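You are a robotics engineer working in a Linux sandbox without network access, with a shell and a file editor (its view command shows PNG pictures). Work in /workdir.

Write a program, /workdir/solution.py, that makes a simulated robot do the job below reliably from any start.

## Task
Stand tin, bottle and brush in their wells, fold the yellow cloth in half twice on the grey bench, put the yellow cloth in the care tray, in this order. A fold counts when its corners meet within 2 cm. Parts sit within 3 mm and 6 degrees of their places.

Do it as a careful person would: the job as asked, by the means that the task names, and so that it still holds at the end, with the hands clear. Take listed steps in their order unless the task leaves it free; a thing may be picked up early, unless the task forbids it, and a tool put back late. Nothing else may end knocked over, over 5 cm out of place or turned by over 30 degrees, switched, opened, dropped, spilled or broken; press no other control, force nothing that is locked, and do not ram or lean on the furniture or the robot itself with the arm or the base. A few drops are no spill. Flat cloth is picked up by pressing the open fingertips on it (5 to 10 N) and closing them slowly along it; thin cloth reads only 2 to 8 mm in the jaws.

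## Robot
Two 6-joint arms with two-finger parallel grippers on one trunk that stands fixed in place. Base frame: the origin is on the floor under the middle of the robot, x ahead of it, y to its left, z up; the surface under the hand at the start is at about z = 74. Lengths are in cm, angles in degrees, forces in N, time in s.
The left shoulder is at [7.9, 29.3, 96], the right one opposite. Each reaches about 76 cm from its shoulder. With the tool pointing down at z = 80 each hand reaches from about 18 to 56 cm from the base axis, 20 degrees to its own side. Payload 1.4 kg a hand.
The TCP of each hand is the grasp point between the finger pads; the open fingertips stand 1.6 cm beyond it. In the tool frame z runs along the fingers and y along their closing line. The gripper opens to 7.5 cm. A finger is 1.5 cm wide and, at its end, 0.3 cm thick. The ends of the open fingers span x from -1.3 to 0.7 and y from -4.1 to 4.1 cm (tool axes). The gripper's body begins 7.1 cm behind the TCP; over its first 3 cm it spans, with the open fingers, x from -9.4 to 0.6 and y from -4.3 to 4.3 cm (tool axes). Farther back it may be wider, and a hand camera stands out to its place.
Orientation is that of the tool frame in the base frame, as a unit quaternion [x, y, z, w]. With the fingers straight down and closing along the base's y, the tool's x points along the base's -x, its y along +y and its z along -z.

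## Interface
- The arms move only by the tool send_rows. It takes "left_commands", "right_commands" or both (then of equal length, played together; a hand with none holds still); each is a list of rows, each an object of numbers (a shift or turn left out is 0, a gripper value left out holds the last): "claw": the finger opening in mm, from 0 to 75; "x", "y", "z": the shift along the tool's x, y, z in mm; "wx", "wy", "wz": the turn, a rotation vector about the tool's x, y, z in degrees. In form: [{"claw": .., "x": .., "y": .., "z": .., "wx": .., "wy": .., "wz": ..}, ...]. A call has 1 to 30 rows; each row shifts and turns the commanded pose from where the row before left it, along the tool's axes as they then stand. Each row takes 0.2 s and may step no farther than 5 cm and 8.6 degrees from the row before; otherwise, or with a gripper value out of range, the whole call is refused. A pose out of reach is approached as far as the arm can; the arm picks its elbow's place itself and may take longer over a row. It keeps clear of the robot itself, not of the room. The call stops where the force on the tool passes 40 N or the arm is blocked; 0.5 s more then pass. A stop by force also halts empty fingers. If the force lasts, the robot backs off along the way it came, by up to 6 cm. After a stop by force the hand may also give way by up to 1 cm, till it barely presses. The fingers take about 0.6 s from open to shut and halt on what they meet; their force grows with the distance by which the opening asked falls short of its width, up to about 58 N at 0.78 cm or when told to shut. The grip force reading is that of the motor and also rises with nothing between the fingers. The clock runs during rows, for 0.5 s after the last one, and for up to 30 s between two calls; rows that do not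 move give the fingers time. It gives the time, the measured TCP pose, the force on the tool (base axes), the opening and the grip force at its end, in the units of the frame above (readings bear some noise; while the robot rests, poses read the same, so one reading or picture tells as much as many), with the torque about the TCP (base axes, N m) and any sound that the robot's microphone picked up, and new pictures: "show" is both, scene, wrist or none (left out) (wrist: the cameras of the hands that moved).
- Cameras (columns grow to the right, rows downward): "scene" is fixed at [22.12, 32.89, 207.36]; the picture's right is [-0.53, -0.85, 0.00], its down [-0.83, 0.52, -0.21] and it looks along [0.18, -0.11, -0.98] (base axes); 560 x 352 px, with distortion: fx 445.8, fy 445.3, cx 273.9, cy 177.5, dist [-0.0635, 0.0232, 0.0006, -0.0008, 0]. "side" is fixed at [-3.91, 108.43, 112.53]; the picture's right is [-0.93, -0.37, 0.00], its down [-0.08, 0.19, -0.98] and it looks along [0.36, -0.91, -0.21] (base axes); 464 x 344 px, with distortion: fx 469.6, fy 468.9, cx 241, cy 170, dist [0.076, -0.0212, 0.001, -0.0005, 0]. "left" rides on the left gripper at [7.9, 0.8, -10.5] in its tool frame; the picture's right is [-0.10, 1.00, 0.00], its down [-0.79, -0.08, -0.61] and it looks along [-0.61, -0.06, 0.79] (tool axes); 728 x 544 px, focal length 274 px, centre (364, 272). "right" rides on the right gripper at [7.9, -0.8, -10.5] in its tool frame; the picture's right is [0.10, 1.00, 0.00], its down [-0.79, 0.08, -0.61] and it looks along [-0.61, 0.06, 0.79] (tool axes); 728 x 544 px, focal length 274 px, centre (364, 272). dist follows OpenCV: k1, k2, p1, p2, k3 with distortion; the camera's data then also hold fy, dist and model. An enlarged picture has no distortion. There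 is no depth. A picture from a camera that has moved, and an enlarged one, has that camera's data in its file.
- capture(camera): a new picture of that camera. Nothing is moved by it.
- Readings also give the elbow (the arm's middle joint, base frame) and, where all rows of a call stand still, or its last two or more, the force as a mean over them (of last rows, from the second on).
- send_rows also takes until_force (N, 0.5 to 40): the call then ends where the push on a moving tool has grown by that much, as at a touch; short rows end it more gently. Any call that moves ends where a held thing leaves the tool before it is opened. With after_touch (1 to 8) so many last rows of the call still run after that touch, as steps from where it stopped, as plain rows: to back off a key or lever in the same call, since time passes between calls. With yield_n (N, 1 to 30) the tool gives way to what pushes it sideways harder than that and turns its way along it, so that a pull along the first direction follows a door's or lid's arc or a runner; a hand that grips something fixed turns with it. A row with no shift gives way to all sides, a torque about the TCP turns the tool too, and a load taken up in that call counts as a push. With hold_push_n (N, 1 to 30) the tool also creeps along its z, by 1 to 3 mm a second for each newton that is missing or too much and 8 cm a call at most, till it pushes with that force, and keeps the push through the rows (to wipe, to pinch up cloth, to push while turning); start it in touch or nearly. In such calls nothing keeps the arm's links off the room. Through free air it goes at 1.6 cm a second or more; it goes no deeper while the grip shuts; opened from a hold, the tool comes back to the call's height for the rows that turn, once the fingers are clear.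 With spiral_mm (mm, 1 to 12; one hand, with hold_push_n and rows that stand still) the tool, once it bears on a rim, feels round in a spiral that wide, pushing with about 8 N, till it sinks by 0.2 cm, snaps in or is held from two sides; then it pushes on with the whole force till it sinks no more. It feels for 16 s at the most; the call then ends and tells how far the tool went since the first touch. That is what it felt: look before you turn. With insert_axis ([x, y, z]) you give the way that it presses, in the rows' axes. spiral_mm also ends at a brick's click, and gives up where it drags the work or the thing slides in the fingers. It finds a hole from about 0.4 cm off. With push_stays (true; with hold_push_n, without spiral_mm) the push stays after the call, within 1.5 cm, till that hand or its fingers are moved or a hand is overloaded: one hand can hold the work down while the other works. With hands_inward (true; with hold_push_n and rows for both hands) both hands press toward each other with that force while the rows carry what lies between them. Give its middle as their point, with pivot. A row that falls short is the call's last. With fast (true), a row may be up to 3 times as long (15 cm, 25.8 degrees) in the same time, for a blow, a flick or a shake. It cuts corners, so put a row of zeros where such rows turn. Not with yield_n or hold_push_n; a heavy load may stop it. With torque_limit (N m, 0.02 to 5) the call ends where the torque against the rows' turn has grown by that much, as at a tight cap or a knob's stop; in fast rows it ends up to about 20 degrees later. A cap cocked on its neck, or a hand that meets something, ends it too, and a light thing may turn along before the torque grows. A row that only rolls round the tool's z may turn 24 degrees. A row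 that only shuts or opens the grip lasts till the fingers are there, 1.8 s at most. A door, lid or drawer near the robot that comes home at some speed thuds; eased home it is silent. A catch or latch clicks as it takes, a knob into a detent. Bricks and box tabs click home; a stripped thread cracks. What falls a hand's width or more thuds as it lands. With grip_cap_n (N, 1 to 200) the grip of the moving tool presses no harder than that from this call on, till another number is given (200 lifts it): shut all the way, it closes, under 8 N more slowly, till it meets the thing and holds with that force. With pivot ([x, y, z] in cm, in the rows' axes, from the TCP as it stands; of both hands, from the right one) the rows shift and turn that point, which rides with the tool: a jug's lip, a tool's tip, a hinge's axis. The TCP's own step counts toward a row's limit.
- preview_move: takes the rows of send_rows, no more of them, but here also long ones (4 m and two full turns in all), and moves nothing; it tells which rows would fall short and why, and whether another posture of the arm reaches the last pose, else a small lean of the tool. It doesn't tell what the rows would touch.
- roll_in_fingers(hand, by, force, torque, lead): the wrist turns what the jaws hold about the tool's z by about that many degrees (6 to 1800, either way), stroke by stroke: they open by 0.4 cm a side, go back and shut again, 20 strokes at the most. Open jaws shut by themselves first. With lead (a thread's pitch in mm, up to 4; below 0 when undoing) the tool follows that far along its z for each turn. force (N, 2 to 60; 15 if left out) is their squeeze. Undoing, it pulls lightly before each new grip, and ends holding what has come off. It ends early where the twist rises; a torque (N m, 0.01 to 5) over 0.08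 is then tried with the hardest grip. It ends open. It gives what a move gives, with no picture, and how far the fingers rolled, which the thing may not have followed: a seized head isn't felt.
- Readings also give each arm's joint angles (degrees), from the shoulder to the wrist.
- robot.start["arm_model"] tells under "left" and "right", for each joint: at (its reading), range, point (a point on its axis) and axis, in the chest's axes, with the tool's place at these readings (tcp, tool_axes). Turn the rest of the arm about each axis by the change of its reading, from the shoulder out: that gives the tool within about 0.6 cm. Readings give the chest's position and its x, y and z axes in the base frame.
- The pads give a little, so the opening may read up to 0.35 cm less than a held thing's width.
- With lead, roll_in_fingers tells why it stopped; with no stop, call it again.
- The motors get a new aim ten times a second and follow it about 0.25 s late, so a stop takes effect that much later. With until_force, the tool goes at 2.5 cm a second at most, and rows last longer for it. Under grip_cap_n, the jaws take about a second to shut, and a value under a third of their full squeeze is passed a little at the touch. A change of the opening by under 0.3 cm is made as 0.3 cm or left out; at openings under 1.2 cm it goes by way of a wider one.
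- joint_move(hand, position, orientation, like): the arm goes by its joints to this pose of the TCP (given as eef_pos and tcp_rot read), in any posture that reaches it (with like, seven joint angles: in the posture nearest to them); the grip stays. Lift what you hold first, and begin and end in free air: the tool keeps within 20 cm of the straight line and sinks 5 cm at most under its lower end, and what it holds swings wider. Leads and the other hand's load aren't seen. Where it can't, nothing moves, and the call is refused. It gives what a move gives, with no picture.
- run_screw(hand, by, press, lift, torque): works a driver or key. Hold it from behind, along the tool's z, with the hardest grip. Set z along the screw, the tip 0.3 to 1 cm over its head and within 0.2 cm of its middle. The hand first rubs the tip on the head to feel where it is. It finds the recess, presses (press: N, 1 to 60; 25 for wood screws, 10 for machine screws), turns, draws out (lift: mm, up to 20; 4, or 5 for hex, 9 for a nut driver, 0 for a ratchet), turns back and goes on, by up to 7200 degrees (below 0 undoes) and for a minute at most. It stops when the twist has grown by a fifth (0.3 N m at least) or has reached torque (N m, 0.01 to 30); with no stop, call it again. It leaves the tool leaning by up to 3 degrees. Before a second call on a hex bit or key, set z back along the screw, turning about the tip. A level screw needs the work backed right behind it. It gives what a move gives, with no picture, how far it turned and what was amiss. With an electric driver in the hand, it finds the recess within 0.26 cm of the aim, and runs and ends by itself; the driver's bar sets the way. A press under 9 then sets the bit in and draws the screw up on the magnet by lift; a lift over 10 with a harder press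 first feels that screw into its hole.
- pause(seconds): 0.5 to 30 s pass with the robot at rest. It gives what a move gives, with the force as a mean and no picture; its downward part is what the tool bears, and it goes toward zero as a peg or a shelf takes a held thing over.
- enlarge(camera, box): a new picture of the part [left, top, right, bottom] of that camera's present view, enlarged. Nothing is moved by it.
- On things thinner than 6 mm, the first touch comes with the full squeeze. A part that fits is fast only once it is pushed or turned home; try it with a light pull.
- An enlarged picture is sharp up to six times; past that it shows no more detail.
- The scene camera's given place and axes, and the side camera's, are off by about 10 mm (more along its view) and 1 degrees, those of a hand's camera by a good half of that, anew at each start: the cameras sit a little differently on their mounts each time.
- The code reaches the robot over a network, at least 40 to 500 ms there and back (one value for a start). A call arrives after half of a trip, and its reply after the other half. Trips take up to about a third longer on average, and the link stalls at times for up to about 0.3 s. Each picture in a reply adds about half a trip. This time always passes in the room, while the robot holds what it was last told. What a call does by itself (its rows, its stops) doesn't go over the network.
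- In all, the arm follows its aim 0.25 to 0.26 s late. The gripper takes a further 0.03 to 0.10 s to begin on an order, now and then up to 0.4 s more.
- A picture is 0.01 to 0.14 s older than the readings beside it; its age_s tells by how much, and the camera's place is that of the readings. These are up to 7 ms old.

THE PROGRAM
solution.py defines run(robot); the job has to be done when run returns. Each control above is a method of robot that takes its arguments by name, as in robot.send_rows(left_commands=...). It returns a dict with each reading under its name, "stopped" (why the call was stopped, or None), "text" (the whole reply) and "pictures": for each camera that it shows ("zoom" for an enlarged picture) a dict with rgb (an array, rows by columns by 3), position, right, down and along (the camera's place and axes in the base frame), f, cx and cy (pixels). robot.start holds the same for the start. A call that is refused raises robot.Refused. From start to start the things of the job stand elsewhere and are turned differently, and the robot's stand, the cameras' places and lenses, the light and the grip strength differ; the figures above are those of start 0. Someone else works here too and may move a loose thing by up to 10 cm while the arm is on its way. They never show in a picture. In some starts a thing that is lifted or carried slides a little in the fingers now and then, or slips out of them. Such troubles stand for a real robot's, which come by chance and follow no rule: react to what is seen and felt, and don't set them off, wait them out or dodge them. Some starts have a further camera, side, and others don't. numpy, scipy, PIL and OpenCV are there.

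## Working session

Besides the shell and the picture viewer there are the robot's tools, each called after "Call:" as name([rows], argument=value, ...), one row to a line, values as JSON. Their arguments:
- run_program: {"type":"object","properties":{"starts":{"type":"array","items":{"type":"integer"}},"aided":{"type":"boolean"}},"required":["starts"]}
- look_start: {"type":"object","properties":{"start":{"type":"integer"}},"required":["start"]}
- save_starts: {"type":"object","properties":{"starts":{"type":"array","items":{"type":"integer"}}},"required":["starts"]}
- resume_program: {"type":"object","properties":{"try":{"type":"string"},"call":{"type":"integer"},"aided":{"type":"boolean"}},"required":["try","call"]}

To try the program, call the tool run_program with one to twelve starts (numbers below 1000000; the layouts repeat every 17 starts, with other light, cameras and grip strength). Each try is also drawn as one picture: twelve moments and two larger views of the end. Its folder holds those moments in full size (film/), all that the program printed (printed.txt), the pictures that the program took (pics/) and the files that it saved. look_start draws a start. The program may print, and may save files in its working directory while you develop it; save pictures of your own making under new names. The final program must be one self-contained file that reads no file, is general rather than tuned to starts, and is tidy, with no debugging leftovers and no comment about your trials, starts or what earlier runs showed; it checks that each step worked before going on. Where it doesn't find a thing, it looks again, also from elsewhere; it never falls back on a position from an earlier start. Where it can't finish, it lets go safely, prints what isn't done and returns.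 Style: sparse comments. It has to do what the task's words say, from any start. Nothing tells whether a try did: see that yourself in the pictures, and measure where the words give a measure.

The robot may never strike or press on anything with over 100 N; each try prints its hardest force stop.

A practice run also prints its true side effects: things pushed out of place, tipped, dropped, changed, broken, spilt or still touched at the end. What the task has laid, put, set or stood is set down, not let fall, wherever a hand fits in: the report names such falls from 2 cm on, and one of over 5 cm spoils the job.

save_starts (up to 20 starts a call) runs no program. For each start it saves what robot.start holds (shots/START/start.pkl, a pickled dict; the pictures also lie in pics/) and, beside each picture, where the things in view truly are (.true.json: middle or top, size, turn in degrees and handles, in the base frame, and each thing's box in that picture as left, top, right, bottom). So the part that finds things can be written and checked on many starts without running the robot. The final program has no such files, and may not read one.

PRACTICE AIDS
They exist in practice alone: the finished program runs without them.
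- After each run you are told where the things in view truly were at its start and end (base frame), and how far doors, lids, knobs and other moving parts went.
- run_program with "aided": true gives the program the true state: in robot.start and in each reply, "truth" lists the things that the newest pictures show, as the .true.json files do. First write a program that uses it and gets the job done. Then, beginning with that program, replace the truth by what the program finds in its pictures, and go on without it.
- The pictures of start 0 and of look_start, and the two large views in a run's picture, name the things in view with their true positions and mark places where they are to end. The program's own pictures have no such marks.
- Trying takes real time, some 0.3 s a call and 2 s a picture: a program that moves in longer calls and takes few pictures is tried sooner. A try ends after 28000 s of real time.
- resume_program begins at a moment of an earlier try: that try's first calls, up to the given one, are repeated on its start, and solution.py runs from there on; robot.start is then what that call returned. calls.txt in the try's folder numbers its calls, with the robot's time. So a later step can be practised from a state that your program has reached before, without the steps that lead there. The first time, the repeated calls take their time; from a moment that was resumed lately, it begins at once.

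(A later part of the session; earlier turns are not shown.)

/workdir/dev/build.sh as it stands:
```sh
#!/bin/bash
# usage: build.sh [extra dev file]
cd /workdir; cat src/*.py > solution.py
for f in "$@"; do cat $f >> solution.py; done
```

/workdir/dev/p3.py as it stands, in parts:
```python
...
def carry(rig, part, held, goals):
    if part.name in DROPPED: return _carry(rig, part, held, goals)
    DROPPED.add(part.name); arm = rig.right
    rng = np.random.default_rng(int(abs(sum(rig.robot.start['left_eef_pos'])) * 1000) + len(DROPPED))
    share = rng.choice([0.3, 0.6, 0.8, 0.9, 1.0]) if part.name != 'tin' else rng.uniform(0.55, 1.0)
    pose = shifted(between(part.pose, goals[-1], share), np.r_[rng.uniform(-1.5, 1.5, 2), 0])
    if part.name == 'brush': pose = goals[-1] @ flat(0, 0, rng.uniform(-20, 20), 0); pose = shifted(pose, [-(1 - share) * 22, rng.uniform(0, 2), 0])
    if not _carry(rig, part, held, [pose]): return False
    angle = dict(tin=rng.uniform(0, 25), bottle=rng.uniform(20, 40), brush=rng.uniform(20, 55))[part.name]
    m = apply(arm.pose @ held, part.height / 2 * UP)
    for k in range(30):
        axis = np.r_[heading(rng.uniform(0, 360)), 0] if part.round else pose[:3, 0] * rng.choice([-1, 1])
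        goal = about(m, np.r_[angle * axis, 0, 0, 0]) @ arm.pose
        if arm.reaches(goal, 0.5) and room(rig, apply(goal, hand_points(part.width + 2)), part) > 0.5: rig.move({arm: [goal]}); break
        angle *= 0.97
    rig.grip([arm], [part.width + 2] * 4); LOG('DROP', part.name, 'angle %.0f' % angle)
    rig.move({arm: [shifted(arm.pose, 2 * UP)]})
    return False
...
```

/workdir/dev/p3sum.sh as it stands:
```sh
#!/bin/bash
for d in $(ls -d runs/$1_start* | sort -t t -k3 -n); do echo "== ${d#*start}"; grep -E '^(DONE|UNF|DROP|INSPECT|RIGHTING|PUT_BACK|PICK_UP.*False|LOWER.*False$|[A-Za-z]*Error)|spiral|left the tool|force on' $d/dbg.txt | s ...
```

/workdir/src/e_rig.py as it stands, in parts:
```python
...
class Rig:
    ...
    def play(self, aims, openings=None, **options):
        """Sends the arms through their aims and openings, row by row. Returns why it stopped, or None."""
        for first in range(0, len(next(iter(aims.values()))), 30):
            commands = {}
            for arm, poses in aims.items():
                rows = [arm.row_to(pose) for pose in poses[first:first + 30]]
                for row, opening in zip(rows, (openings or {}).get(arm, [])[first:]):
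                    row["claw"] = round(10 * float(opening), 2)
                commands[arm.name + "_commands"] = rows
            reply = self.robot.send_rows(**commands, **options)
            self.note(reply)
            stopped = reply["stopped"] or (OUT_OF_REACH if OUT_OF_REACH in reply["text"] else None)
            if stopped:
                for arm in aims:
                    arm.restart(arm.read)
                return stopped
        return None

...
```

Call:
run_program(starts=[0,1,2,3,4,5,6,9,12,13,14,16], aided=true)

```text
start 0: the program ran to its end; ended at 51 s after 44 calls; force stops 0; side effects: ck wax is still touched; picture: runs/071_start0/film.png
truly, at the start (base frame, cm): green wax tin middle [28.4, 0.7, 75.2], turned -108.0 degrees; wooden polishing brush middle [29.3, -17.4, 75.4], turned 47.0 degrees; leather cream bottle middle [30.2, -25.4, 77.4], turned -87.0 degrees; yellow cloth middle [41.6, 27.6, 74.1], its own corners [[28.5, 45.5, 74.1], [23.9, 15.6, 74.1], [53.9, 10.4, 74.1], [58.4, 40.3, 74.1]], 100% lying open; grey bench top [63.8, 0.3, 74.0], turned -90.0 degrees; care tray top [47.5, -7.0, 74.6], turned -90.0 degrees; wooden care tray middle [47.5, -14.2, 75.2], turned -90.0 degrees
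truly, at the end (base frame, cm): green wax tin middle [47.4, -19.4, 78.7], turned -149.0 degrees; wooden polishing brush middle [29.3, -17.4, 75.4], turned 47.0 degrees; leather cream bottle middle [30.2, -25.4, 77.4], turned -87.0 degrees; yellow cloth middle [41.6, 27.6, 74.1], its own corners [[28.5, 45.5, 74.1], [23.9, 15.6, 74.1], [53.9, 10.4, 74.1], [58.4, 40.3, 74.1]], 100% lying open; grey bench top [63.8, 0.3, 74.0], turned -90.0 degrees; care tray top [47.5, -7.0, 74.6], turned -90.0 degrees; wooden care tray middle [47.5, -14.2, 75.2], turned -90.0 degrees

start 1: the program ran to its end; ended at 56 s after 45 calls; force stops 0; side effects: ck wax is still touched; ck wax does not stay where it was left; picture: runs/071_start1/film.png
truly, at the start (base frame, cm): green wax tin middle [38.7, -9.0, 75.2], turned -86.0 degrees; wooden polishing brush middle [40.3, -30.0, 75.4], turned 2.0 degrees; leather cream bottle middle [38.3, -39.3, 77.4], turned -66.0 degrees; yellow cloth middle [53.2, 15.3, 74.1], its own corners [[37.3, 30.7, 74.1], [37.8, 0.5, 74.1], [68.2, 0.4, 74.1], [67.6, 30.7, 74.1]], 100% lying open; grey bench top [73.7, -9.7, 74.0], turned -90.0 degrees; care tray top [57.5, -17.0, 74.6], turned -90.0 degrees; wooden care tray middle [57.5, -24.2, 75.2], turned -90.0 degrees
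truly, at the end (base frame, cm): green wax tin middle [62.4, -35.8, 79.5], turned -126.0 degrees; wooden polishing brush middle [40.3, -30.0, 75.4], turned 2.0 degrees; leather cream bottle middle [38.3, -39.3, 77.4], turned -66.0 degrees; yellow cloth middle [53.2, 15.3, 74.1], its own corners [[37.3, 30.7, 74.1], [37.8, 0.5, 74.1], [68.2, 0.4, 74.1], [67.6, 30.7, 74.1]], 100% lying open; grey bench top [73.7, -9.7, 74.0], turned -90.0 degrees; care tray top [57.5, -17.0, 74.6], turned -90.0 degrees; wooden care tray middle [57.5, -24.2, 75.2], turned -90.0 degrees; glue brush middle [14.2, 70.6, 76.3], turned -170.0 degrees; white charger middle [27.7, 81.8, 86.6], turned -90.0 degrees; glue-caked board middle [-8.3, 79.6, 77.0], turned -179.0 degrees

start 2: the program ran to its end; ended at 59 s after 42 calls; force stops 0; side effects: ck wax is still touched; picture: runs/071_start2/film.png
truly, at the start (base frame, cm): green wax tin middle [35.9, -5.9, 75.2], turned -87.0 degrees; wooden polishing brush middle [34.9, -18.1, 75.4], turned 150.0 degrees; leather cream bottle middle [33.8, -34.1, 77.4], turned -108.0 degrees; yellow cloth middle [53.1, 21.5, 74.1], its own corners [[38.0, 37.8, 74.1], [36.9, 7.5, 74.1], [67.3, 5.8, 74.1], [68.4, 36.1, 74.1]], 100% lying open; grey bench top [68.7, -4.7, 74.0], turned -90.0 degrees; care tray top [52.5, -12.0, 74.6], turned -90.0 degrees; wooden care tray middle [52.5, -19.2, 75.2], turned -90.0 degrees
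truly, at the end (base frame, cm): green wax tin middle [48.9, -19.3, 79.0], turned -112.0 degrees; wooden polishing brush middle [34.9, -18.1, 75.4], turned 150.0 degrees; leather cream bottle middle [33.8, -34.1, 77.4], turned -108.0 degrees; yellow cloth middle [53.1, 21.5, 74.1], its own corners [[38.0, 37.8, 74.1], [36.9, 7.5, 74.1], [67.3, 5.8, 74.1], [68.4, 36.1, 74.1]], 100% lying open; grey bench top [68.7, -4.7, 74.0], turned -90.0 degrees; care tray top [52.5, -12.0, 74.6], turned -90.0 degrees; wooden care tray middle [52.5, -19.2, 75.2], turned -90.0 degrees; glue brush middle [9.2, 75.6, 76.3], turned -170.0 degrees; brown mailer right front ear middle [48.6, -15.6, 47.1], turned to -0.0 degrees (shut 90.0, open 0.0); red key case middle [50.0, -34.7, 47.8], turned -90.0 degrees; brown mailer front wall middle [48.5, -4.7, 47.1], turned to 0.0 degrees (shut 90.0, open 0.0); white charger middle [22.7, 86.8, 86.6], turned -90.0 degrees
truly, parts that move: brown mailer right front ear turns from 90 (shut) to 0 (open) degrees: -0 at the start, -0 to -0 on the way, -0 at the end; brown mailer front wall turns from 90 (shut) to 0 (open) degrees: 0 at the start, 0 to 0 on the way, 0 at the end

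start 3: the program ran to its end; ended at 62 s after 47 calls; force stops 0; side effects: ck wax is still touched; picture: runs/071_start3/film.png
truly, at the start (base frame, cm): green wax tin middle [37.1, -15.5, 75.2], turned -101.0 degrees; wooden polishing brush middle [39.1, -28.6, 75.4], turned -126.0 degrees; leather cream bottle middle [42.6, -36.1, 77.4], turned -73.0 degrees; yellow cloth middle [54.0, 18.8, 74.1], its own corners [[37.0, 33.1, 74.1], [39.7, 2.9, 74.1], [70.0, 5.0, 74.1], [67.3, 35.2, 74.1]], 100% lying open; grey bench top [73.7, -9.7, 74.0], turned -90.0 degrees; care tray top [57.5, -17.0, 74.6], turned -90.0 degrees; wooden care tray middle [57.5, -24.2, 75.2], turned -90.0 degrees
truly, at the end (base frame, cm): green wax tin middle [54.9, -29.0, 78.7], turned -123.0 degrees; wooden polishing brush middle [39.1, -28.6, 75.4], turned -126.0 degrees; leather cream bottle middle [42.6, -36.1, 77.4], turned -73.0 degrees; yellow cloth middle [54.0, 18.8, 74.1], its own corners [[37.0, 33.1, 74.1], [39.7, 2.9, 74.1], [70.0, 5.0, 74.1], [67.3, 35.2, 74.1]], 100% lying open; grey bench top [73.7, -9.7, 74.0], turned -90.0 degrees; care tray top [57.5, -17.0, 74.6], turned -90.0 degrees; wooden care tray middle [57.5, -24.2, 75.2], turned -90.0 degrees; glue brush middle [14.2, 70.6, 76.3], turned -170.0 degrees; white charger middle [27.7, 81.8, 86.6], turned -90.0 degrees; crusted glue pot middle [-8.1, 79.6, 81.3], turned 180.0 degrees; glue-caked board middle [-8.3, 79.6, 77.0], turned -179.0 degrees

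start 4: the program ran to its end; ended at 64 s after 45 calls; force stops 0; side effects: ck wax is still touched; picture: runs/071_start4/film.png
truly, at the start (base frame, cm): green wax tin middle [39.8, -11.7, 75.2], turned -80.0 degrees; wooden polishing brush middle [40.3, -25.4, 75.4], turned -136.0 degrees; leather cream bottle middle [42.4, -36.7, 77.4], turned -73.0 degrees; yellow cloth middle [53.2, 19.4, 74.1], its own corners [[37.5, 35.1, 74.1], [37.6, 4.8, 74.1], [67.9, 4.3, 74.1], [67.9, 34.5, 74.1]], 100% lying open; grey bench top [73.7, -9.7, 74.0], turned -90.0 degrees; care tray top [57.5, -17.0, 74.6], turned -90.0 degrees; wooden care tray middle [57.5, -24.2, 75.2], turned -90.0 degrees
truly, at the end (base frame, cm): green wax tin middle [59.4, -30.6, 79.0], turned -112.0 degrees; wooden polishing brush middle [40.3, -25.4, 75.4], turned -136.0 degrees; leather cream bottle middle [42.4, -36.7, 77.4], turned -73.0 degrees; yellow cloth middle [53.2, 19.4, 74.1], its own corners [[37.5, 35.1, 74.1], [37.6, 4.8, 74.1], [67.9, 4.3, 74.1], [67.9, 34.5, 74.1]], 100% lying open; grey bench top [73.7, -9.7, 74.0], turned -90.0 degrees; care tray top [57.5, -17.0, 74.6], turned -90.0 degrees; wooden care tray middle [57.5, -24.2, 75.2], turned -90.0 degrees; glue brush middle [14.2, 70.6, 76.3], turned -170.0 degrees; white charger middle [27.7, 81.8, 86.6], turned -90.0 degrees; crusted glue pot middle [-8.1, 79.6, 81.3], turned 180.0 degrees; glue-caked board middle [-8.3, 79.6, 77.0], turned -179.0 degrees

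start 5: the program ran to its end; ended at 55 s after 48 calls; force stops 0; side effects: ck wax is still touched; picture: runs/071_start5/film.png
truly, at the start (base frame, cm): green wax tin middle [39.3, -16.3, 75.2], turned -105.0 degrees; wooden polishing brush middle [40.0, -29.9, 75.4], turned 47.0 degrees; leather cream bottle middle [40.9, -39.4, 77.4], turned -84.0 degrees; yellow cloth middle [54.2, 11.4, 74.1], its own corners [[38.5, 27.0, 74.1], [38.6, -3.2, 74.1], [69.0, -3.7, 74.1], [68.9, 26.6, 74.1]], 100% lying open; grey bench top [73.7, -9.7, 74.0], turned -90.0 degrees; care tray top [57.5, -17.0, 74.6], turned -90.0 degrees
truly, at the end (base frame, cm): green wax tin middle [58.4, -30.4, 79.5], turned -130.0 degrees; wooden polishing brush middle [40.0, -29.9, 75.4], turned 47.0 degrees; leather cream bottle middle [40.9, -39.4, 77.4], turned -84.0 degrees; yellow cloth middle [54.2, 11.4, 74.1], its own corners [[38.5, 27.0, 74.1], [38.6, -3.2, 74.1], [69.0, -3.7, 74.1], [68.9, 26.6, 74.1]], 100% lying open; grey bench top [73.7, -9.7, 74.0], turned -90.0 degrees; care tray top [57.5, -17.0, 74.6], turned -90.0 degrees; wooden care tray middle [57.5, -24.2, 75.2], turned -90.0 degrees; glue brush middle [14.2, 70.6, 76.3], turned -170.0 degrees; white charger middle [27.7, 81.8, 86.6], turned -90.0 degrees; crusted glue pot middle [-8.1, 79.6, 81.3], turned 180.0 degrees; glue-caked board middle [-8.3, 79.6, 77.0], turned -179.0 degrees

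start 6: the program ran to its end; ended at 56 s after 41 calls; force stops 0; side effects: ck wax is still touched; picture: runs/071_start6/film.png
truly, at the start (base frame, cm): green wax tin middle [35.3, -5.2, 75.2], turned -113.0 degrees; wooden polishing brush middle [34.1, -18.5, 75.4], turned -114.0 degrees; leather cream bottle middle [36.0, -28.0, 77.4], turned -86.0 degrees; yellow cloth middle [53.0, 25.0, 74.1], its own corners [[33.6, 35.8, 74.1], [42.0, 6.7, 74.1], [71.3, 14.5, 74.1], [63.0, 43.6, 74.1]], 100% lying open; grey bench top [68.8, 0.3, 74.0], turned -90.0 degrees; care tray top [52.5, -7.0, 74.6], turned -90.0 degrees; wooden care tray middle [52.5, -14.2, 75.2], turned -90.0 degrees
truly, at the end (base frame, cm): green wax tin middle [55.0, -24.4, 79.1], turned -149.0 degrees; wooden polishing brush middle [34.1, -18.5, 75.4], turned -114.0 degrees; leather cream bottle middle [36.0, -28.0, 77.4], turned -86.0 degrees; yellow cloth middle [53.0, 25.0, 74.1], its own corners [[33.6, 35.8, 74.1], [42.0, 6.7, 74.1], [71.3, 14.5, 74.1], [63.0, 43.6, 74.1]], 100% lying open; grey bench top [68.8, 0.3, 74.0], turned -90.0 degrees; care tray top [52.5, -7.0, 74.6], turned -90.0 degrees; wooden care tray middle [52.5, -14.2, 75.2], turned -90.0 degrees

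start 9: the program ran to its end; ended at 59 s after 40 calls; force stops 0; side effects: ck wax is still touched; picture: runs/071_start9/film.png
truly, at the start (base frame, cm): green wax tin middle [27.8, -16.7, 75.2], turned -108.0 degrees; wooden polishing brush middle [30.3, -30.4, 75.4], turned 147.0 degrees; leather cream bottle middle [28.3, -40.7, 77.4], turned -88.0 degrees; yellow cloth middle [46.8, 11.5, 74.1], its own corners [[34.3, 29.8, 74.1], [28.7, 0.1, 74.1], [58.5, -6.1, 74.1], [64.0, 23.6, 74.1]], 100% lying open; grey bench top [63.7, -14.7, 74.0], turned -90.0 degrees; care tray top [47.5, -22.0, 74.6], turned -90.0 degrees; wooden care tray middle [47.5, -29.2, 75.2], turned -90.0 degrees
truly, at the end (base frame, cm): green wax tin middle [51.4, -38.8, 78.7], turned -141.0 degrees; wooden polishing brush middle [30.3, -30.4, 75.4], turned 147.0 degrees; leather cream bottle middle [28.3, -40.7, 77.4], turned -88.0 degrees; yellow cloth middle [46.8, 11.5, 74.1], its own corners [[34.3, 29.8, 74.1], [28.7, 0.1, 74.1], [58.5, -6.1, 74.1], [64.0, 23.6, 74.1]], 100% lying open; grey bench top [63.7, -14.7, 74.0], turned -90.0 degrees; care tray top [47.5, -22.0, 74.6], turned -90.0 degrees; wooden care tray middle [47.5, -29.2, 75.2], turned -90.0 degrees; glue brush middle [4.2, 65.6, 76.3], turned -170.0 degrees; crusted glue pot middle [-18.1, 74.6, 81.3], turned 180.0 degrees; glue-caked board middle [-18.3, 74.6, 77.0], turned -179.0 degrees; thread spool middle [15.4, 93.3, 79.6], turned 180.0 degrees

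start 12: the program ran to its end; ended at 328 s after 224 calls; force stops 0; side effects: none; picture: runs/071_start12/film.png
truly, at the start (base frame, cm): green wax tin middle [28.6, -11.1, 75.2], turned -91.0 degrees; wooden polishing brush middle [27.0, -20.4, 75.4], turned -164.0 degrees; leather cream bottle middle [27.4, -34.0, 77.4], turned -68.0 degrees; yellow cloth middle [40.5, 13.2, 74.1], its own corners [[24.7, 28.8, 74.1], [25.0, -1.5, 74.1], [55.3, -1.8, 74.1], [55.1, 28.5, 74.1]], 100% lying open; grey bench top [63.7, -9.7, 74.0], turned -90.0 degrees; care tray top [47.5, -17.0, 74.6], turned -90.0 degrees; wooden care tray middle [47.5, -24.2, 75.2], turned -90.0 degrees
truly, at the end (base frame, cm): green wax tin middle [53.1, -34.8, 75.8], turned -117.0 degrees; wooden polishing brush middle [43.4, -31.5, 76.0], turned 90.0 degrees; leather cream bottle middle [43.5, -38.3, 78.0], turned -3.0 degrees; yellow cloth middle [40.5, 13.2, 74.1], its own corners [[24.7, 28.8, 74.1], [25.0, -1.5, 74.1], [55.3, -1.8, 74.1], [55.1, 28.5, 74.1]], 100% lying open; grey bench top [63.7, -9.7, 74.0], turned -90.0 degrees; care tray top [47.5, -17.0, 74.6], turned -90.0 degrees; wooden care tray middle [47.5, -24.2, 75.2], turned -90.0 degrees; white charger middle [17.7, 81.8, 86.6], turned -90.0 degrees

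start 13: the program ran to its end; ended at 60 s after 44 calls; force stops 0; side effects: ck wax is still touched; picture: runs/071_start13/film.png
truly, at the start (base frame, cm): green wax tin middle [22.8, -9.5, 75.2], turned -77.0 degrees; wooden polishing brush middle [25.7, -21.7, 75.4], turned -22.0 degrees; leather cream bottle middle [27.9, -33.0, 77.4], turned -72.0 degrees; yellow cloth middle [41.5, 23.7, 74.1], its own corners [[33.1, 44.2, 74.1], [21.5, 16.2, 74.1], [49.3, 4.1, 74.1], [60.9, 31.9, 74.1]], 100% lying open; grey bench top [58.7, -4.7, 74.0], turned -90.0 degrees; care tray top [42.5, -12.0, 74.6], turned -90.0 degrees; wooden care tray middle [42.5, -19.2, 75.2], turned -90.0 degrees
truly, at the end (base frame, cm): green wax tin middle [44.5, -25.6, 79.0], turned -125.0 degrees; wooden polishing brush middle [25.7, -21.7, 75.4], turned -22.0 degrees; leather cream bottle middle [27.9, -33.0, 77.4], turned -72.0 degrees; yellow cloth middle [41.5, 23.7, 74.1], its own corners [[33.1, 44.2, 74.1], [21.5, 16.2, 74.1], [49.3, 4.1, 74.1], [60.9, 31.9, 74.1]], 100% lying open; grey bench top [58.7, -4.7, 74.0], turned -90.0 degrees; care tray top [42.5, -12.0, 74.6], turned -90.0 degrees; wooden care tray middle [42.5, -19.2, 75.2], turned -90.0 degrees

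start 14: the program ran to its end; ended at 66 s after 42 calls; force stops 0; side effects: ck wax is still touched; picture: runs/071_start14/film.png
truly, at the start (base frame, cm): green wax tin middle [34.4, -5.9, 75.2], turned -117.0 degrees; wooden polishing brush middle [36.1, -17.8, 75.4], turned -19.0 degrees; leather cream bottle middle [37.7, -32.2, 77.4], turned -96.0 degrees; yellow cloth middle [48.2, 19.6, 74.1], its own corners [[31.8, 34.5, 74.1], [33.3, 4.3, 74.1], [63.7, 5.2, 74.1], [62.1, 35.5, 74.1]], 100% lying open; grey bench top [68.7, -4.7, 74.0], turned -90.0 degrees; care tray top [52.5, -12.0, 74.6], turned -90.0 degrees; wooden care tray middle [52.5, -19.2, 75.2], turned -90.0 degrees
truly, at the end (base frame, cm): green wax tin middle [53.5, -25.6, 78.5], turned -151.0 degrees; wooden polishing brush middle [36.1, -17.8, 75.4], turned -19.0 degrees; leather cream bottle middle [37.7, -32.2, 77.4], turned -96.0 degrees; yellow cloth middle [48.2, 19.6, 74.1], its own corners [[31.8, 34.5, 74.1], [33.3, 4.3, 74.1], [63.7, 5.2, 74.1], [62.1, 35.5, 74.1]], 100% lying open; grey bench top [68.7, -4.7, 74.0], turned -90.0 degrees; care tray top [52.5, -12.0, 74.6], turned -90.0 degrees; wooden care tray middle [52.5, -19.2, 75.2], turned -90.0 degrees; glue brush middle [9.2, 75.6, 76.3], turned -170.0 degrees; white charger middle [22.7, 86.8, 86.6], turned -90.0 degrees

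start 16: the program ran to its end; ended at 67 s after 47 calls; force stops 0; side effects: ck wax is still touched; picture: runs/071_start16/film.png
truly, at the start (base frame, cm): green wax tin middle [40.1, -14.1, 75.2], turned -82.0 degrees; wooden polishing brush middle [39.8, -29.2, 75.4], turned -110.0 degrees; leather cream bottle middle [41.8, -39.3, 77.4], turned -67.0 degrees; yellow cloth middle [57.4, 11.6, 74.1], its own corners [[41.8, 27.4, 74.1], [41.7, -2.9, 74.1], [72.0, -3.6, 74.1], [72.2, 26.6, 74.1]], 100% lying open; grey bench top [73.7, -14.7, 74.0], turned -90.0 degrees; care tray top [57.5, -22.0, 74.6], turned -90.0 degrees; wooden care tray middle [57.5, -29.2, 75.2], turned -90.0 degrees
truly, at the end (base frame, cm): green wax tin middle [52.6, -28.5, 78.9], turned -105.0 degrees; wooden polishing brush middle [39.8, -29.2, 75.4], turned -110.0 degrees; leather cream bottle middle [41.8, -39.3, 77.4], turned -67.0 degrees; yellow cloth middle [57.4, 11.6, 74.1], its own corners [[41.8, 27.4, 74.1], [41.7, -2.9, 74.1], [72.0, -3.6, 74.1], [72.2, 26.6, 74.1]], 100% lying open; grey bench top [73.7, -14.7, 74.0], turned -90.0 degrees; care tray top [57.5, -22.0, 74.6], turned -90.0 degrees; wooden care tray middle [57.5, -29.2, 75.2], turned -90.0 degrees
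```

```bash
cd /workdir; tail -8 runs/071_start0/dbg.txt | cut -c1-200; dev/p3sum.sh 071 | sed -n '/== 12/,/== 13/p'; grep -h Error runs/071*/dbg.txt | sort | uniq -c
```

```text
                          ~~~~~~~~~~~~~~~~~~^^^^^^
           ~~~~~~~~~~~~^^
Refused: 76.0 is not a number from 0 to 75

== 12
SLIP
bottle|I at -4.8 -7.2 2.6 t98 err -0.1 -0.0 -0.1 t98|PLAN lean 45>48 open 1.9 rest 5 at 31.1 -30.9 77.0|I at -19.8 -10.3 3.4 t0 err 0.0 -0.1 -0.1 t0
brush|I at -13.8 -8.5 2.8 t19 err -0.2 -0.0 -0.2 t26|PLAN lean 17>10 open 1.9 rest 0 at 30.4 -16.9 75.2|SLIP|I at -16.7 -4.0 1.4 t0 err 0.0 0.1 -0.1 t1|DONE -0.1 -0.1 0.0 0 0.0 -0.1 0.0 0 -0.1 0.1 0.0 0 0.0 0.0|
== 13
```

```bash
cd /workdir; sed -i 's/rig.grip(\[arm\], \[part.width + 2\] \* 4)/rig.grip([arm], [part.width + 1.8] * 4)/' dev/p3.py; sed -i 's/row\["claw"\] = round(10 \* float(opening), 2)/row["claw"] = round(min(10 * float(opening), 75.0), 2)/' src/e_rig.py; dev/build.sh dev/dbg.py dev/p3.py; python3 -c "import solution"; grep -n '"claw"' solution.py
```

```text
585:                    row["claw"] = round(min(10 * float(opening), 75.0), 2)
```

Call:
run_program(starts=[0,1,2,3,4,5,6,9,13,14,16], aided=true)

```text
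start 0: the program ran to its end; ended at 330 s after 256 calls; force stops 0; side effects: none; picture: runs/072_start0/film.png
truly, at the start (base frame, cm): green wax tin middle [28.4, 0.7, 75.2], turned -108.0 degrees; wooden polishing brush middle [29.3, -17.4, 75.4], turned 47.0 degrees; leather cream bottle middle [30.2, -25.4, 77.4], turned -87.0 degrees; yellow cloth middle [41.6, 27.6, 74.1], its own corners [[28.5, 45.5, 74.1], [23.9, 15.6, 74.1], [53.9, 10.4, 74.1], [58.4, 40.3, 74.1]], 100% lying open; grey bench top [63.8, 0.3, 74.0], turned -90.0 degrees; care tray top [47.5, -7.0, 74.6], turned -90.0 degrees; wooden care tray middle [47.5, -14.2, 75.2], turned -90.0 degrees
truly, at the end (base frame, cm): green wax tin middle [53.8, -24.0, 75.8], turned 137.0 degrees; wooden polishing brush middle [44.3, -21.1, 76.0], turned 91.0 degrees; leather cream bottle middle [44.2, -27.6, 78.0], turned -168.0 degrees; yellow cloth middle [41.6, 27.6, 74.1], its own corners [[28.5, 45.5, 74.1], [23.9, 15.6, 74.1], [53.9, 10.4, 74.1], [58.4, 40.3, 74.1]], 100% lying open; grey bench top [63.8, 0.3, 74.0], turned -90.0 degrees; care tray top [48.0, -6.3, 74.6], turned -89.0 degrees; wooden care tray middle [48.1, -13.5, 75.2], turned -89.0 degrees

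start 1: the program ran to its end; ended at 349 s after 254 calls; force stops 0; side effects: none; picture: runs/072_start1/film.png
truly, at the start (base frame, cm): green wax tin middle [38.7, -9.0, 75.2], turned -86.0 degrees; wooden polishing brush middle [40.3, -30.0, 75.4], turned 2.0 degrees; leather cream bottle middle [38.3, -39.3, 77.4], turned -66.0 degrees; yellow cloth middle [53.2, 15.3, 74.1], its own corners [[37.3, 30.7, 74.1], [37.8, 0.5, 74.1], [68.2, 0.4, 74.1], [67.6, 30.7, 74.1]], 100% lying open; grey bench top [73.7, -9.7, 74.0], turned -90.0 degrees; care tray top [57.5, -17.0, 74.6], turned -90.0 degrees; wooden care tray middle [57.5, -24.2, 75.2], turned -90.0 degrees
truly, at the end (base frame, cm): green wax tin middle [63.1, -34.7, 75.8], turned -154.0 degrees; wooden polishing brush middle [53.4, -31.9, 76.5], turned 96.0 degrees; leather cream bottle middle [53.5, -38.1, 78.0], turned -5.0 degrees; yellow cloth middle [53.2, 15.3, 74.1], its own corners [[37.3, 30.7, 74.1], [37.8, 0.5, 74.1], [68.2, 0.4, 74.1], [67.6, 30.7, 74.1]], 100% lying open; grey bench top [73.7, -9.7, 74.0], turned -90.0 degrees; care tray top [57.5, -17.0, 74.6], turned -90.0 degrees; wooden care tray middle [57.5, -24.2, 75.2], turned -90.0 degrees; glue brush middle [14.2, 70.6, 76.3], turned -170.0 degrees; white charger middle [27.7, 81.8, 86.6], turned -90.0 degrees; glue-caked board middle [-8.3, 79.6, 77.0], turned -179.0 degrees

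start 2: the program ran to its end; ended at 198 s after 133 calls; force stops 0; side effects: none; picture: runs/072_start2/film.png
truly, at the start (base frame, cm): green wax tin middle [35.9, -5.9, 75.2], turned -87.0 degrees; wooden polishing brush middle [34.9, -18.1, 75.4], turned 150.0 degrees; leather cream bottle middle [33.8, -34.1, 77.4], turned -108.0 degrees; yellow cloth middle [53.1, 21.5, 74.1], its own corners [[38.0, 37.8, 74.1], [36.9, 7.5, 74.1], [67.3, 5.8, 74.1], [68.4, 36.1, 74.1]], 100% lying open; grey bench top [68.7, -4.7, 74.0], turned -90.0 degrees; care tray top [52.5, -12.0, 74.6], turned -90.0 degrees; wooden care tray middle [52.5, -19.2, 75.2], turned -90.0 degrees
truly, at the end (base frame, cm): green wax tin middle [14.1, -15.6, 5.8], turned 131.0 degrees; wooden polishing brush middle [34.9, -18.1, 75.4], turned 150.0 degrees; leather cream bottle middle [33.8, -34.1, 77.4], turned -108.0 degrees; yellow cloth middle [53.1, 21.5, 74.1], its own corners [[38.0, 37.8, 74.1], [36.9, 7.5, 74.1], [67.3, 5.8, 74.1], [68.4, 36.1, 74.1]], 100% lying open; grey bench top [68.7, -4.7, 74.0], turned -90.0 degrees; care tray top [52.5, -12.0, 74.6], turned -90.0 degrees; glue brush middle [9.2, 75.6, 76.3], turned -170.0 degrees; white charger middle [22.7, 86.8, 86.6], turned -90.0 degrees; wooden care tray middle [52.5, -19.2, 75.2], turned -90.0 degrees
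truly, parts that move: brown mailer right front ear turns from 90 (shut) to 0 (open) degrees: -0 at the start, -0 to -0 on the way, -0 at the end; brown mailer front wall turns from 90 (shut) to 0 (open) degrees: 0 at the start, 0 to 0 on the way, 0 at the end

start 3: the program ran to its end; ended at 457 s after 306 calls; force stops 0; side effects: none; picture: runs/072_start3/film.png
truly, at the start (base frame, cm): green wax tin middle [37.1, -15.5, 75.2], turned -101.0 degrees; wooden polishing brush middle [39.1, -28.6, 75.4], turned -126.0 degrees; leather cream bottle middle [42.6, -36.1, 77.4], turned -73.0 degrees; yellow cloth middle [54.0, 18.8, 74.1], its own corners [[37.0, 33.1, 74.1], [39.7, 2.9, 74.1], [70.0, 5.0, 74.1], [67.3, 35.2, 74.1]], 100% lying open; grey bench top [73.7, -9.7, 74.0], turned -90.0 degrees; care tray top [57.5, -17.0, 74.6], turned -90.0 degrees; wooden care tray middle [57.5, -24.2, 75.2], turned -90.0 degrees
truly, at the end (base frame, cm): green wax tin middle [63.1, -34.8, 75.8], turned -60.0 degrees; wooden polishing brush middle [53.5, -31.6, 76.0], turned -90.0 degrees; leather cream bottle middle [53.4, -38.2, 78.0], turned -108.0 degrees; yellow cloth middle [54.0, 18.8, 74.1], its own corners [[37.0, 33.1, 74.1], [39.7, 2.9, 74.1], [70.0, 5.0, 74.1], [67.3, 35.2, 74.1]], 100% lying open; grey bench top [73.7, -9.7, 74.0], turned -90.0 degrees; care tray top [57.5, -17.0, 74.6], turned -90.0 degrees; wooden care tray middle [57.5, -24.2, 75.2], turned -90.0 degrees; glue brush middle [14.2, 70.6, 76.3], turned -170.0 degrees; white charger middle [27.7, 81.8, 86.6], turned -90.0 degrees; crusted glue pot middle [-8.1, 79.6, 81.3], turned 180.0 degrees; glue-caked board middle [-8.3, 79.6, 77.0], turned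 -179.0 degrees

start 4: the program ran to its end; ended at 553 s after 350 calls; force stops 0; side effects: none; picture: runs/072_start4/film.png
truly, at the start (base frame, cm): green wax tin middle [39.8, -11.7, 75.2], turned -80.0 degrees; wooden polishing brush middle [40.3, -25.4, 75.4], turned -136.0 degrees; leather cream bottle middle [42.4, -36.7, 77.4], turned -73.0 degrees; yellow cloth middle [53.2, 19.4, 74.1], its own corners [[37.5, 35.1, 74.1], [37.6, 4.8, 74.1], [67.9, 4.3, 74.1], [67.9, 34.5, 74.1]], 100% lying open; grey bench top [73.7, -9.7, 74.0], turned -90.0 degrees; care tray top [57.5, -17.0, 74.6], turned -90.0 degrees; wooden care tray middle [57.5, -24.2, 75.2], turned -90.0 degrees
truly, at the end (base frame, cm): green wax tin middle [65.5, -35.4, 75.8], turned -39.0 degrees; wooden polishing brush middle [55.7, -32.7, 76.0], turned -87.0 degrees; leather cream bottle middle [55.8, -39.3, 78.0], turned -158.0 degrees; yellow cloth middle [53.2, 19.4, 74.1], its own corners [[37.5, 35.1, 74.1], [37.6, 4.8, 74.1], [67.9, 4.3, 74.1], [67.9, 34.5, 74.1]], 100% lying open; grey bench top [73.7, -9.7, 74.0], turned -90.0 degrees; care tray top [58.9, -18.0, 74.6], turned -87.0 degrees; wooden care tray middle [59.2, -25.1, 75.2], turned -87.0 degrees; glue brush middle [14.2, 70.6, 76.3], turned -170.0 degrees; white charger middle [27.7, 81.8, 86.6], turned -90.0 degrees; crusted glue pot middle [-8.1, 79.6, 81.3], turned 180.0 degrees; glue-caked board middle [-8.3, 79.6, 77.0], turned -179.0 degrees

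start 5: the program ran to its end; ended at 313 s after 245 calls; force stops 0; side effects: none; picture: runs/072_start5/film.png
truly, at the start (base frame, cm): green wax tin middle [39.3, -16.3, 75.2], turned -105.0 degrees; wooden polishing brush middle [40.0, -29.9, 75.4], turned 47.0 degrees; leather cream bottle middle [40.9, -39.4, 77.4], turned -84.0 degrees; yellow cloth middle [54.2, 11.4, 74.1], its own corners [[38.5, 27.0, 74.1], [38.6, -3.2, 74.1], [69.0, -3.7, 74.1], [68.9, 26.6, 74.1]], 100% lying open; grey bench top [73.7, -9.7, 74.0], turned -90.0 degrees; care tray top [57.5, -17.0, 74.6], turned -90.0 degrees
truly, at the end (base frame, cm): green wax tin middle [63.1, -34.8, 75.8], turned -82.0 degrees; wooden polishing brush middle [53.6, -31.6, 76.0], turned 90.0 degrees; leather cream bottle middle [53.4, -38.3, 78.0], turned -74.0 degrees; yellow cloth middle [54.2, 11.4, 74.1], its own corners [[38.5, 27.0, 74.1], [38.6, -3.2, 74.1], [69.0, -3.7, 74.1], [68.9, 26.6, 74.1]], 100% lying open; grey bench top [73.7, -9.7, 74.0], turned -90.0 degrees; care tray top [57.5, -17.0, 74.6], turned -90.0 degrees; wooden care tray middle [57.5, -24.2, 75.2], turned -90.0 degrees; glue brush middle [14.2, 70.6, 76.3], turned -170.0 degrees; white charger middle [27.7, 81.8, 86.6], turned -90.0 degrees; crusted glue pot middle [-8.1, 79.6, 81.3], turned 180.0 degrees; glue-caked board middle [-8.3, 79.6, 77.0], turned -179.0 degrees

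start 6: the program ran to its end; ended at 322 s after 224 calls; force stops 0; side effects: none; picture: runs/072_start6/film.png
truly, at the start (base frame, cm): green wax tin middle [35.3, -5.2, 75.2], turned -113.0 degrees; wooden polishing brush middle [34.1, -18.5, 75.4], turned -114.0 degrees; leather cream bottle middle [36.0, -28.0, 77.4], turned -86.0 degrees; yellow cloth middle [53.0, 25.0, 74.1], its own corners [[33.6, 35.8, 74.1], [42.0, 6.7, 74.1], [71.3, 14.5, 74.1], [63.0, 43.6, 74.1]], 100% lying open; grey bench top [68.8, 0.3, 74.0], turned -90.0 degrees; care tray top [52.5, -7.0, 74.6], turned -90.0 degrees; wooden care tray middle [52.5, -14.2, 75.2], turned -90.0 degrees
truly, at the end (base frame, cm): green wax tin middle [58.1, -24.8, 75.8], turned -152.0 degrees; wooden polishing brush middle [48.5, -21.6, 76.0], turned -90.0 degrees; leather cream bottle middle [48.5, -28.2, 78.0], turned 88.0 degrees; yellow cloth middle [53.0, 25.0, 74.1], its own corners [[33.6, 35.8, 74.1], [42.0, 6.7, 74.1], [71.3, 14.5, 74.1], [63.0, 43.6, 74.1]], 100% lying open; grey bench top [68.8, 0.3, 74.0], turned -90.0 degrees; care tray top [52.5, -7.0, 74.6], turned -90.0 degrees; wooden care tray middle [52.5, -14.2, 75.2], turned -90.0 degrees

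start 9: the program ran to its end; ended at 353 s after 226 calls; force stops 0; side effects: none; picture: runs/072_start9/film.png
truly, at the start (base frame, cm): green wax tin middle [27.8, -16.7, 75.2], turned -108.0 degrees; wooden polishing brush middle [30.3, -30.4, 75.4], turned 147.0 degrees; leather cream bottle middle [28.3, -40.7, 77.4], turned -88.0 degrees; yellow cloth middle [46.8, 11.5, 74.1], its own corners [[34.3, 29.8, 74.1], [28.7, 0.1, 74.1], [58.5, -6.1, 74.1], [64.0, 23.6, 74.1]], 100% lying open; grey bench top [63.7, -14.7, 74.0], turned -90.0 degrees; care tray top [47.5, -22.0, 74.6], turned -90.0 degrees; wooden care tray middle [47.5, -29.2, 75.2], turned -90.0 degrees
truly, at the end (base frame, cm): green wax tin middle [53.3, -40.0, 75.8], turned -141.0 degrees; wooden polishing brush middle [43.5, -37.2, 76.0], turned 90.0 degrees; leather cream bottle middle [43.6, -43.8, 78.0], turned -161.0 degrees; yellow cloth middle [46.8, 11.5, 74.1], its own corners [[34.3, 29.8, 74.1], [28.7, 0.1, 74.1], [58.5, -6.1, 74.1], [64.0, 23.6, 74.1]], 100% lying open; grey bench top [63.7, -14.7, 74.0], turned -90.0 degrees; care tray top [47.4, -22.5, 74.6], turned -89.0 degrees; wooden care tray middle [47.5, -29.7, 75.2], turned -89.0 degrees; glue brush middle [4.2, 65.6, 76.3], turned -170.0 degrees; crusted glue pot middle [-18.1, 74.6, 81.3], turned 180.0 degrees; glue-caked board middle [-18.3, 74.6, 77.0], turned -179.0 degrees; thread spool middle [15.4, 93.3, 79.6], turned 180.0 degrees

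start 13: the program ran to its end; ended at 431 s after 283 calls; force stops 0; side effects: none; picture: runs/072_start13/film.png
truly, at the start (base frame, cm): green wax tin middle [22.8, -9.5, 75.2], turned -77.0 degrees; wooden polishing brush middle [25.7, -21.7, 75.4], turned -22.0 degrees; leather cream bottle middle [27.9, -33.0, 77.4], turned -72.0 degrees; yellow cloth middle [41.5, 23.7, 74.1], its own corners [[33.1, 44.2, 74.1], [21.5, 16.2, 74.1], [49.3, 4.1, 74.1], [60.9, 31.9, 74.1]], 100% lying open; grey bench top [58.7, -4.7, 74.0], turned -90.0 degrees; care tray top [42.5, -12.0, 74.6], turned -90.0 degrees; wooden care tray middle [42.5, -19.2, 75.2], turned -90.0 degrees
truly, at the end (base frame, cm): green wax tin middle [48.1, -29.8, 75.8], turned -40.0 degrees; wooden polishing brush middle [38.3, -26.5, 76.0], turned -90.0 degrees; leather cream bottle middle [38.6, -33.2, 78.0], turned 160.0 degrees; yellow cloth middle [41.5, 23.7, 74.1], its own corners [[33.1, 44.2, 74.1], [21.5, 16.2, 74.1], [49.3, 4.1, 74.1], [60.9, 31.9, 74.1]], 100% lying open; grey bench top [58.7, -4.7, 74.0], turned -90.0 degrees; care tray top [42.5, -12.0, 74.6], turned -90.0 degrees; wooden care tray middle [42.5, -19.2, 75.2], turned -90.0 degrees

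start 14: the program ran to its end; ended at 321 s after 199 calls; force stops 0; side effects: none; picture: runs/072_start14/film.png
truly, at the start (base frame, cm): green wax tin middle [34.4, -5.9, 75.2], turned -117.0 degrees; wooden polishing brush middle [36.1, -17.8, 75.4], turned -19.0 degrees; leather cream bottle middle [37.7, -32.2, 77.4], turned -96.0 degrees; yellow cloth middle [48.2, 19.6, 74.1], its own corners [[31.8, 34.5, 74.1], [33.3, 4.3, 74.1], [63.7, 5.2, 74.1], [62.1, 35.5, 74.1]], 100% lying open; grey bench top [68.7, -4.7, 74.0], turned -90.0 degrees; care tray top [52.5, -12.0, 74.6], turned -90.0 degrees; wooden care tray middle [52.5, -19.2, 75.2], turned -90.0 degrees
truly, at the end (base frame, cm): green wax tin middle [58.2, -29.7, 75.8], turned -90.0 degrees; wooden polishing brush middle [48.4, -26.6, 76.0], turned -90.0 degrees; leather cream bottle middle [48.4, -33.3, 78.0], turned -101.0 degrees; yellow cloth middle [48.2, 19.6, 74.1], its own corners [[31.8, 34.5, 74.1], [33.3, 4.3, 74.1], [63.7, 5.2, 74.1], [62.1, 35.5, 74.1]], 100% lying open; grey bench top [68.7, -4.7, 74.0], turned -90.0 degrees; care tray top [52.5, -12.0, 74.6], turned -90.0 degrees; wooden care tray middle [52.5, -19.2, 75.2], turned -90.0 degrees; glue brush middle [9.2, 75.6, 76.3], turned -170.0 degrees; white charger middle [22.7, 86.8, 86.6], turned -90.0 degrees

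start 16: the program ran to its end; ended at 351 s after 224 calls; force stops 0; side effects: none; picture: runs/072_start16/film.png
truly, at the start (base frame, cm): green wax tin middle [40.1, -14.1, 75.2], turned -82.0 degrees; wooden polishing brush middle [39.8, -29.2, 75.4], turned -110.0 degrees; leather cream bottle middle [41.8, -39.3, 77.4], turned -67.0 degrees; yellow cloth middle [57.4, 11.6, 74.1], its own corners [[41.8, 27.4, 74.1], [41.7, -2.9, 74.1], [72.0, -3.6, 74.1], [72.2, 26.6, 74.1]], 100% lying open; grey bench top [73.7, -14.7, 74.0], turned -90.0 degrees; care tray top [57.5, -22.0, 74.6], turned -90.0 degrees; wooden care tray middle [57.5, -29.2, 75.2], turned -90.0 degrees
truly, at the end (base frame, cm): green wax tin middle [63.1, -39.8, 75.8], turned 155.0 degrees; wooden polishing brush middle [53.3, -36.6, 76.0], turned -90.0 degrees; leather cream bottle middle [53.4, -43.3, 78.0], turned -90.0 degrees; yellow cloth middle [57.4, 11.6, 74.1], its own corners [[41.8, 27.4, 74.1], [41.7, -2.9, 74.1], [72.0, -3.6, 74.1], [72.2, 26.6, 74.1]], 100% lying open; grey bench top [73.7, -14.7, 74.0], turned -90.0 degrees; care tray top [57.5, -22.0, 74.6], turned -90.0 degrees; wooden care tray middle [57.5, -29.2, 75.2], turned -90.0 degrees
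```

```bash
cd /workdir; dev/p3sum.sh 072
```

```text
== 0
|tin|I at -1.2 -7.6 2.5 t0 err 0.0 -0.0 0.1 t1
bottle|I at -8.8 -12.1 3.5 t62 err 0.0 -0.1 -0.2 t64|PLAN lean 23>48 open 1.9 rest 0 at 29.4 -23.1 76.9|I at -17.3 -10.9 3.4 t0 err -0.1 -0.1 -0.1 t0
brush|I at -6.3 -7.8 3.3 t8 err -0.0 -0.4 0.6 t12|spiral|DONE -0.2 -0.1 0.0 0 -0.2 -0.0 0.0 0 0.0 -0.1 0.0 0 0.6 0.7|
== 1
SLIP|SLIP
bottle|I at -3.9 -14.0 2.8 t99 err -0.0 -0.2 0.0 t99|PLAN lean 8>16 open 1.9 rest 90 at 37.7 -40.8 76.0|I at -19.4 -15.1 1.6 t90 err 0.1 -0.1 -0.3 t92|PLAN lean 22>55 open 1.9 rest 15 at 35.4 -42.7 77.2|I at -23.0 -18.7 3.4 t0 err -0.1 -0.0 -0.1 t0
brush|I at -4.1 -7.7 2.5 t59 err -0.1 -0.1 -0.2 t49|UNFINISHED the fallen brush cannot be righted|
== 2
PICK_UP tin False w 7.50
tin|I at -6.4 -1.4 2.9 t29 err -0.0 0.1 -0.0 t26|PLAN lean 17>53 open 1.9 rest 90 at 30.4 -12.5 77.0|I at -6.4 -1.4 2.9 t29 err -0.1 -0.1 -0.0 t29|PLAN lean 24>44 open 1.9 rest 90 at 30.5 -12.4 77.1|I at -38.4 3.6 -68.2 t180 None|I at -38.4 3.6 -68.2 t180 err 2.6 44.8 72.1 t78|UNFINISHED the fallen tin cannot be righted|
== 3
|tin|I at -2.5 -6.5 2.3 t13 err 0.0 -0.1 0.0 t12
bottle|I at 1.4 -13.2 2.2 t90 err -0.2 -0.1 0.2 t91|PLAN lean 20>20 open 1.9 rest 90 at 38.4 -19.3 76.0|I at 1.3 -13.2 2.2 t90 err 0.2 -0.1 -0.2 t89|PLAN lean 20>20 open 1.9 rest 90 at 38.3 -19.2 76.0|I at -19.9 8.1 1.6 t90 err -0.2 0.2 0.2 t94|PLAN lean 45>49 open 1.9 rest 0 at 40.9 -21.3 76.2|I at -16.7 6.5 3.4 t0 err -0.1 0.1 -0.0 t0
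brush|DONE -0.1 -0.1 0.0 0 -0.1 0.0 0.0 0 0.0 0.0 0.0 0 0.0 -0.0|
== 4
|tin|I at 1.6 -6.4 2.5 t0 err 0.0 -0.1 0.1 t0|spiral|spiral|spiral|LOWER_INTO_WELL tin False|FORCE|PUT_BACK tin|I at 5.8 -10.5 1.8 t0 err -0.1 -0.1 0.1 t0
bottle|I at -7.8 -10.0 2.9 t78 err -0.1 -0.1 -0.1 t78|PLAN lean 35>47 open 1.9 rest 0 at 40.6 -35.4 76.5|I at -17.3 -10.7 3.4 t0 err -0.1 -0.2 -0.1 t0
brush|I at -4.2 -5.2 2.7 t14 err -0.3 -0.2 0.1 t23|PLAN lean 22>2 open 1.9 rest 0 at 38.3 -24.2 75.7|I at -18.5 0.8 1.4 t0 err -0.1 0.1 -0.1 t0|DONE -0.0 0.0 0.0 0 -0.2 0.1 0.0 0 0.0 0.1 0.0 0 1.8 -1.0|
== 5
|tin|I at -0.2 -6.9 2.5 t0 err 0.0 -0.0 0.0 t0
bottle
brush|I at -19.4 -1.7 1.6 t90 err -0.2 -0.1 -0.2 t89|PLAN lean 1>61 open 1.9 rest 29 at 40.1 -25.6 76.1|I at -19.6 -3.9 1.4 t0 err -0.0 -0.0 -0.1 t0|PICK_UP brush False w 5.00|DONE -0.1 -0.1 0.0 0 -0.1 -0.1 0.0 0 0.1 0.0 0.0 0 0.0 0.0|
== 6
PICK_UP tin False w 7.51
tin|I at 1.1 -12.5 2.2 t10 err 0.0 -0.0 0.1 t11
bottle|I at -16.0 -15.9 1.6 t90 err -0.1 -0.0 -0.0 t91|PLAN lean 45>46 open 1.9 rest 0 at 36.8 -28.2 76.2|I at -16.2 -13.6 3.4 t0 err -0.2 0.1 -0.0 t0
brush|I at -7.5 -6.5 3.2 t16 err 0.0 0.0 0.0 t15|DONE -0.1 -0.1 0.0 0 0.0 0.0 0.0 0 0.0 0.0 0.0 0 0.0 -0.0|
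== 9
|tin|I at 5.7 -10.5 1.8 t0 err -0.0 0.0 0.0 t0
bottle|I at -7.7 -11.6 2.2 t90 err 0.1 0.1 -0.1 t90|PLAN lean 45>45 open 1.9 rest 0 at 32.1 -44.1 76.2|I at -19.0 -11.2 3.4 t0 err -0.1 0.1 -0.0 t0
brush|I at -5.4 -8.1 2.9 t12 err -0.2 -0.2 0.0 t22|PLAN lean 19>11 open 1.9 rest 0 at 33.7 -34.2 75.7|SLIP|I at -5.5 -8.3 2.9 t13 err 0.7 0.9 -0.8 t13|DONE -0.1 0.1 0.0 0 -0.2 -0.0 0.0 0 -0.2 -0.0 0.0 0 0.0 -0.5|
== 13
|tin|I at 0.6 -6.5 2.5 t0 err -0.0 -0.1 0.1 t0
bottle|I at -8.7 -16.1 3.5 t62 err -0.1 -0.1 -0.0 t63|PLAN lean 15>48 open 1.9 rest 0 at 27.5 -32.9 76.9|I at -14.2 -13.9 3.4 t0 err -0.1 0.0 -0.0 t0
brush|I at -13.1 -5.2 2.9 t21 err -0.1 -0.3 0.3 t42|PLAN lean 50>13 open 1.9 rest 0 at 25.2 -21.3 75.2|I at -13.1 -5.2 2.9 t21 err -0.2 -0.2 0.3 t29|PLAN lean 33>5 open 1.9 rest 0 at 25.2 -21.3 75.2|I at -13.1 -5.2 2.9 t21 err -0.1 -0.2 0.1 t27|PLAN lean 32>6 open 1.9 rest 0 at 25.2 -21.3 75.2|I at -13.1 -5.2 2.9 t21 err -0.1 -0.1 -0.1 t22|PLAN lean 15>7 open 1.9 rest 0 at 25.2 -21.3 75.2|I at -17.1 -2.4 1.4 t0 err 0.0 0.1 -0.0 t0|DONE -0.1 -0.1 0.0 0 0.1 0.0 0.0 0 -0.2 0.1 0.0 0 0.0 -0.0|
== 14
|tin|I at 1.1 -7.1 2.5 t0 err 0.0 -0.0 0.0 t0
bottle
brush|I at -8.4 -6.9 3.5 t12 err -0.0 0.1 0.1 t17|DONE -0.0 0.0 0.0 0 -0.1 -0.1 0.0 0 -0.1 0.0 0.0 0 0.0 0.0|
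== 16
|tin|I at -4.2 0.7 1.8 t0 err -0.0 0.0 0.1 t0
bottle|I at -6.5 -11.4 2.8 t101 err -0.1 0.0 -0.0 t101|PLAN lean 45>51 open 1.9 rest 5 at 42.0 -39.0 76.7|I at -15.5 -10.3 3.4 t0 err -0.2 -0.1 -0.0 t0
brush|I at -19.3 -4.8 1.4 t0 err -0.1 -0.0 -0.1 t0|DONE -0.1 -0.1 0.0 0 -0.1 -0.1 0.0 0 -0.2 0.0 0.0 0 0.0 0.0|
```

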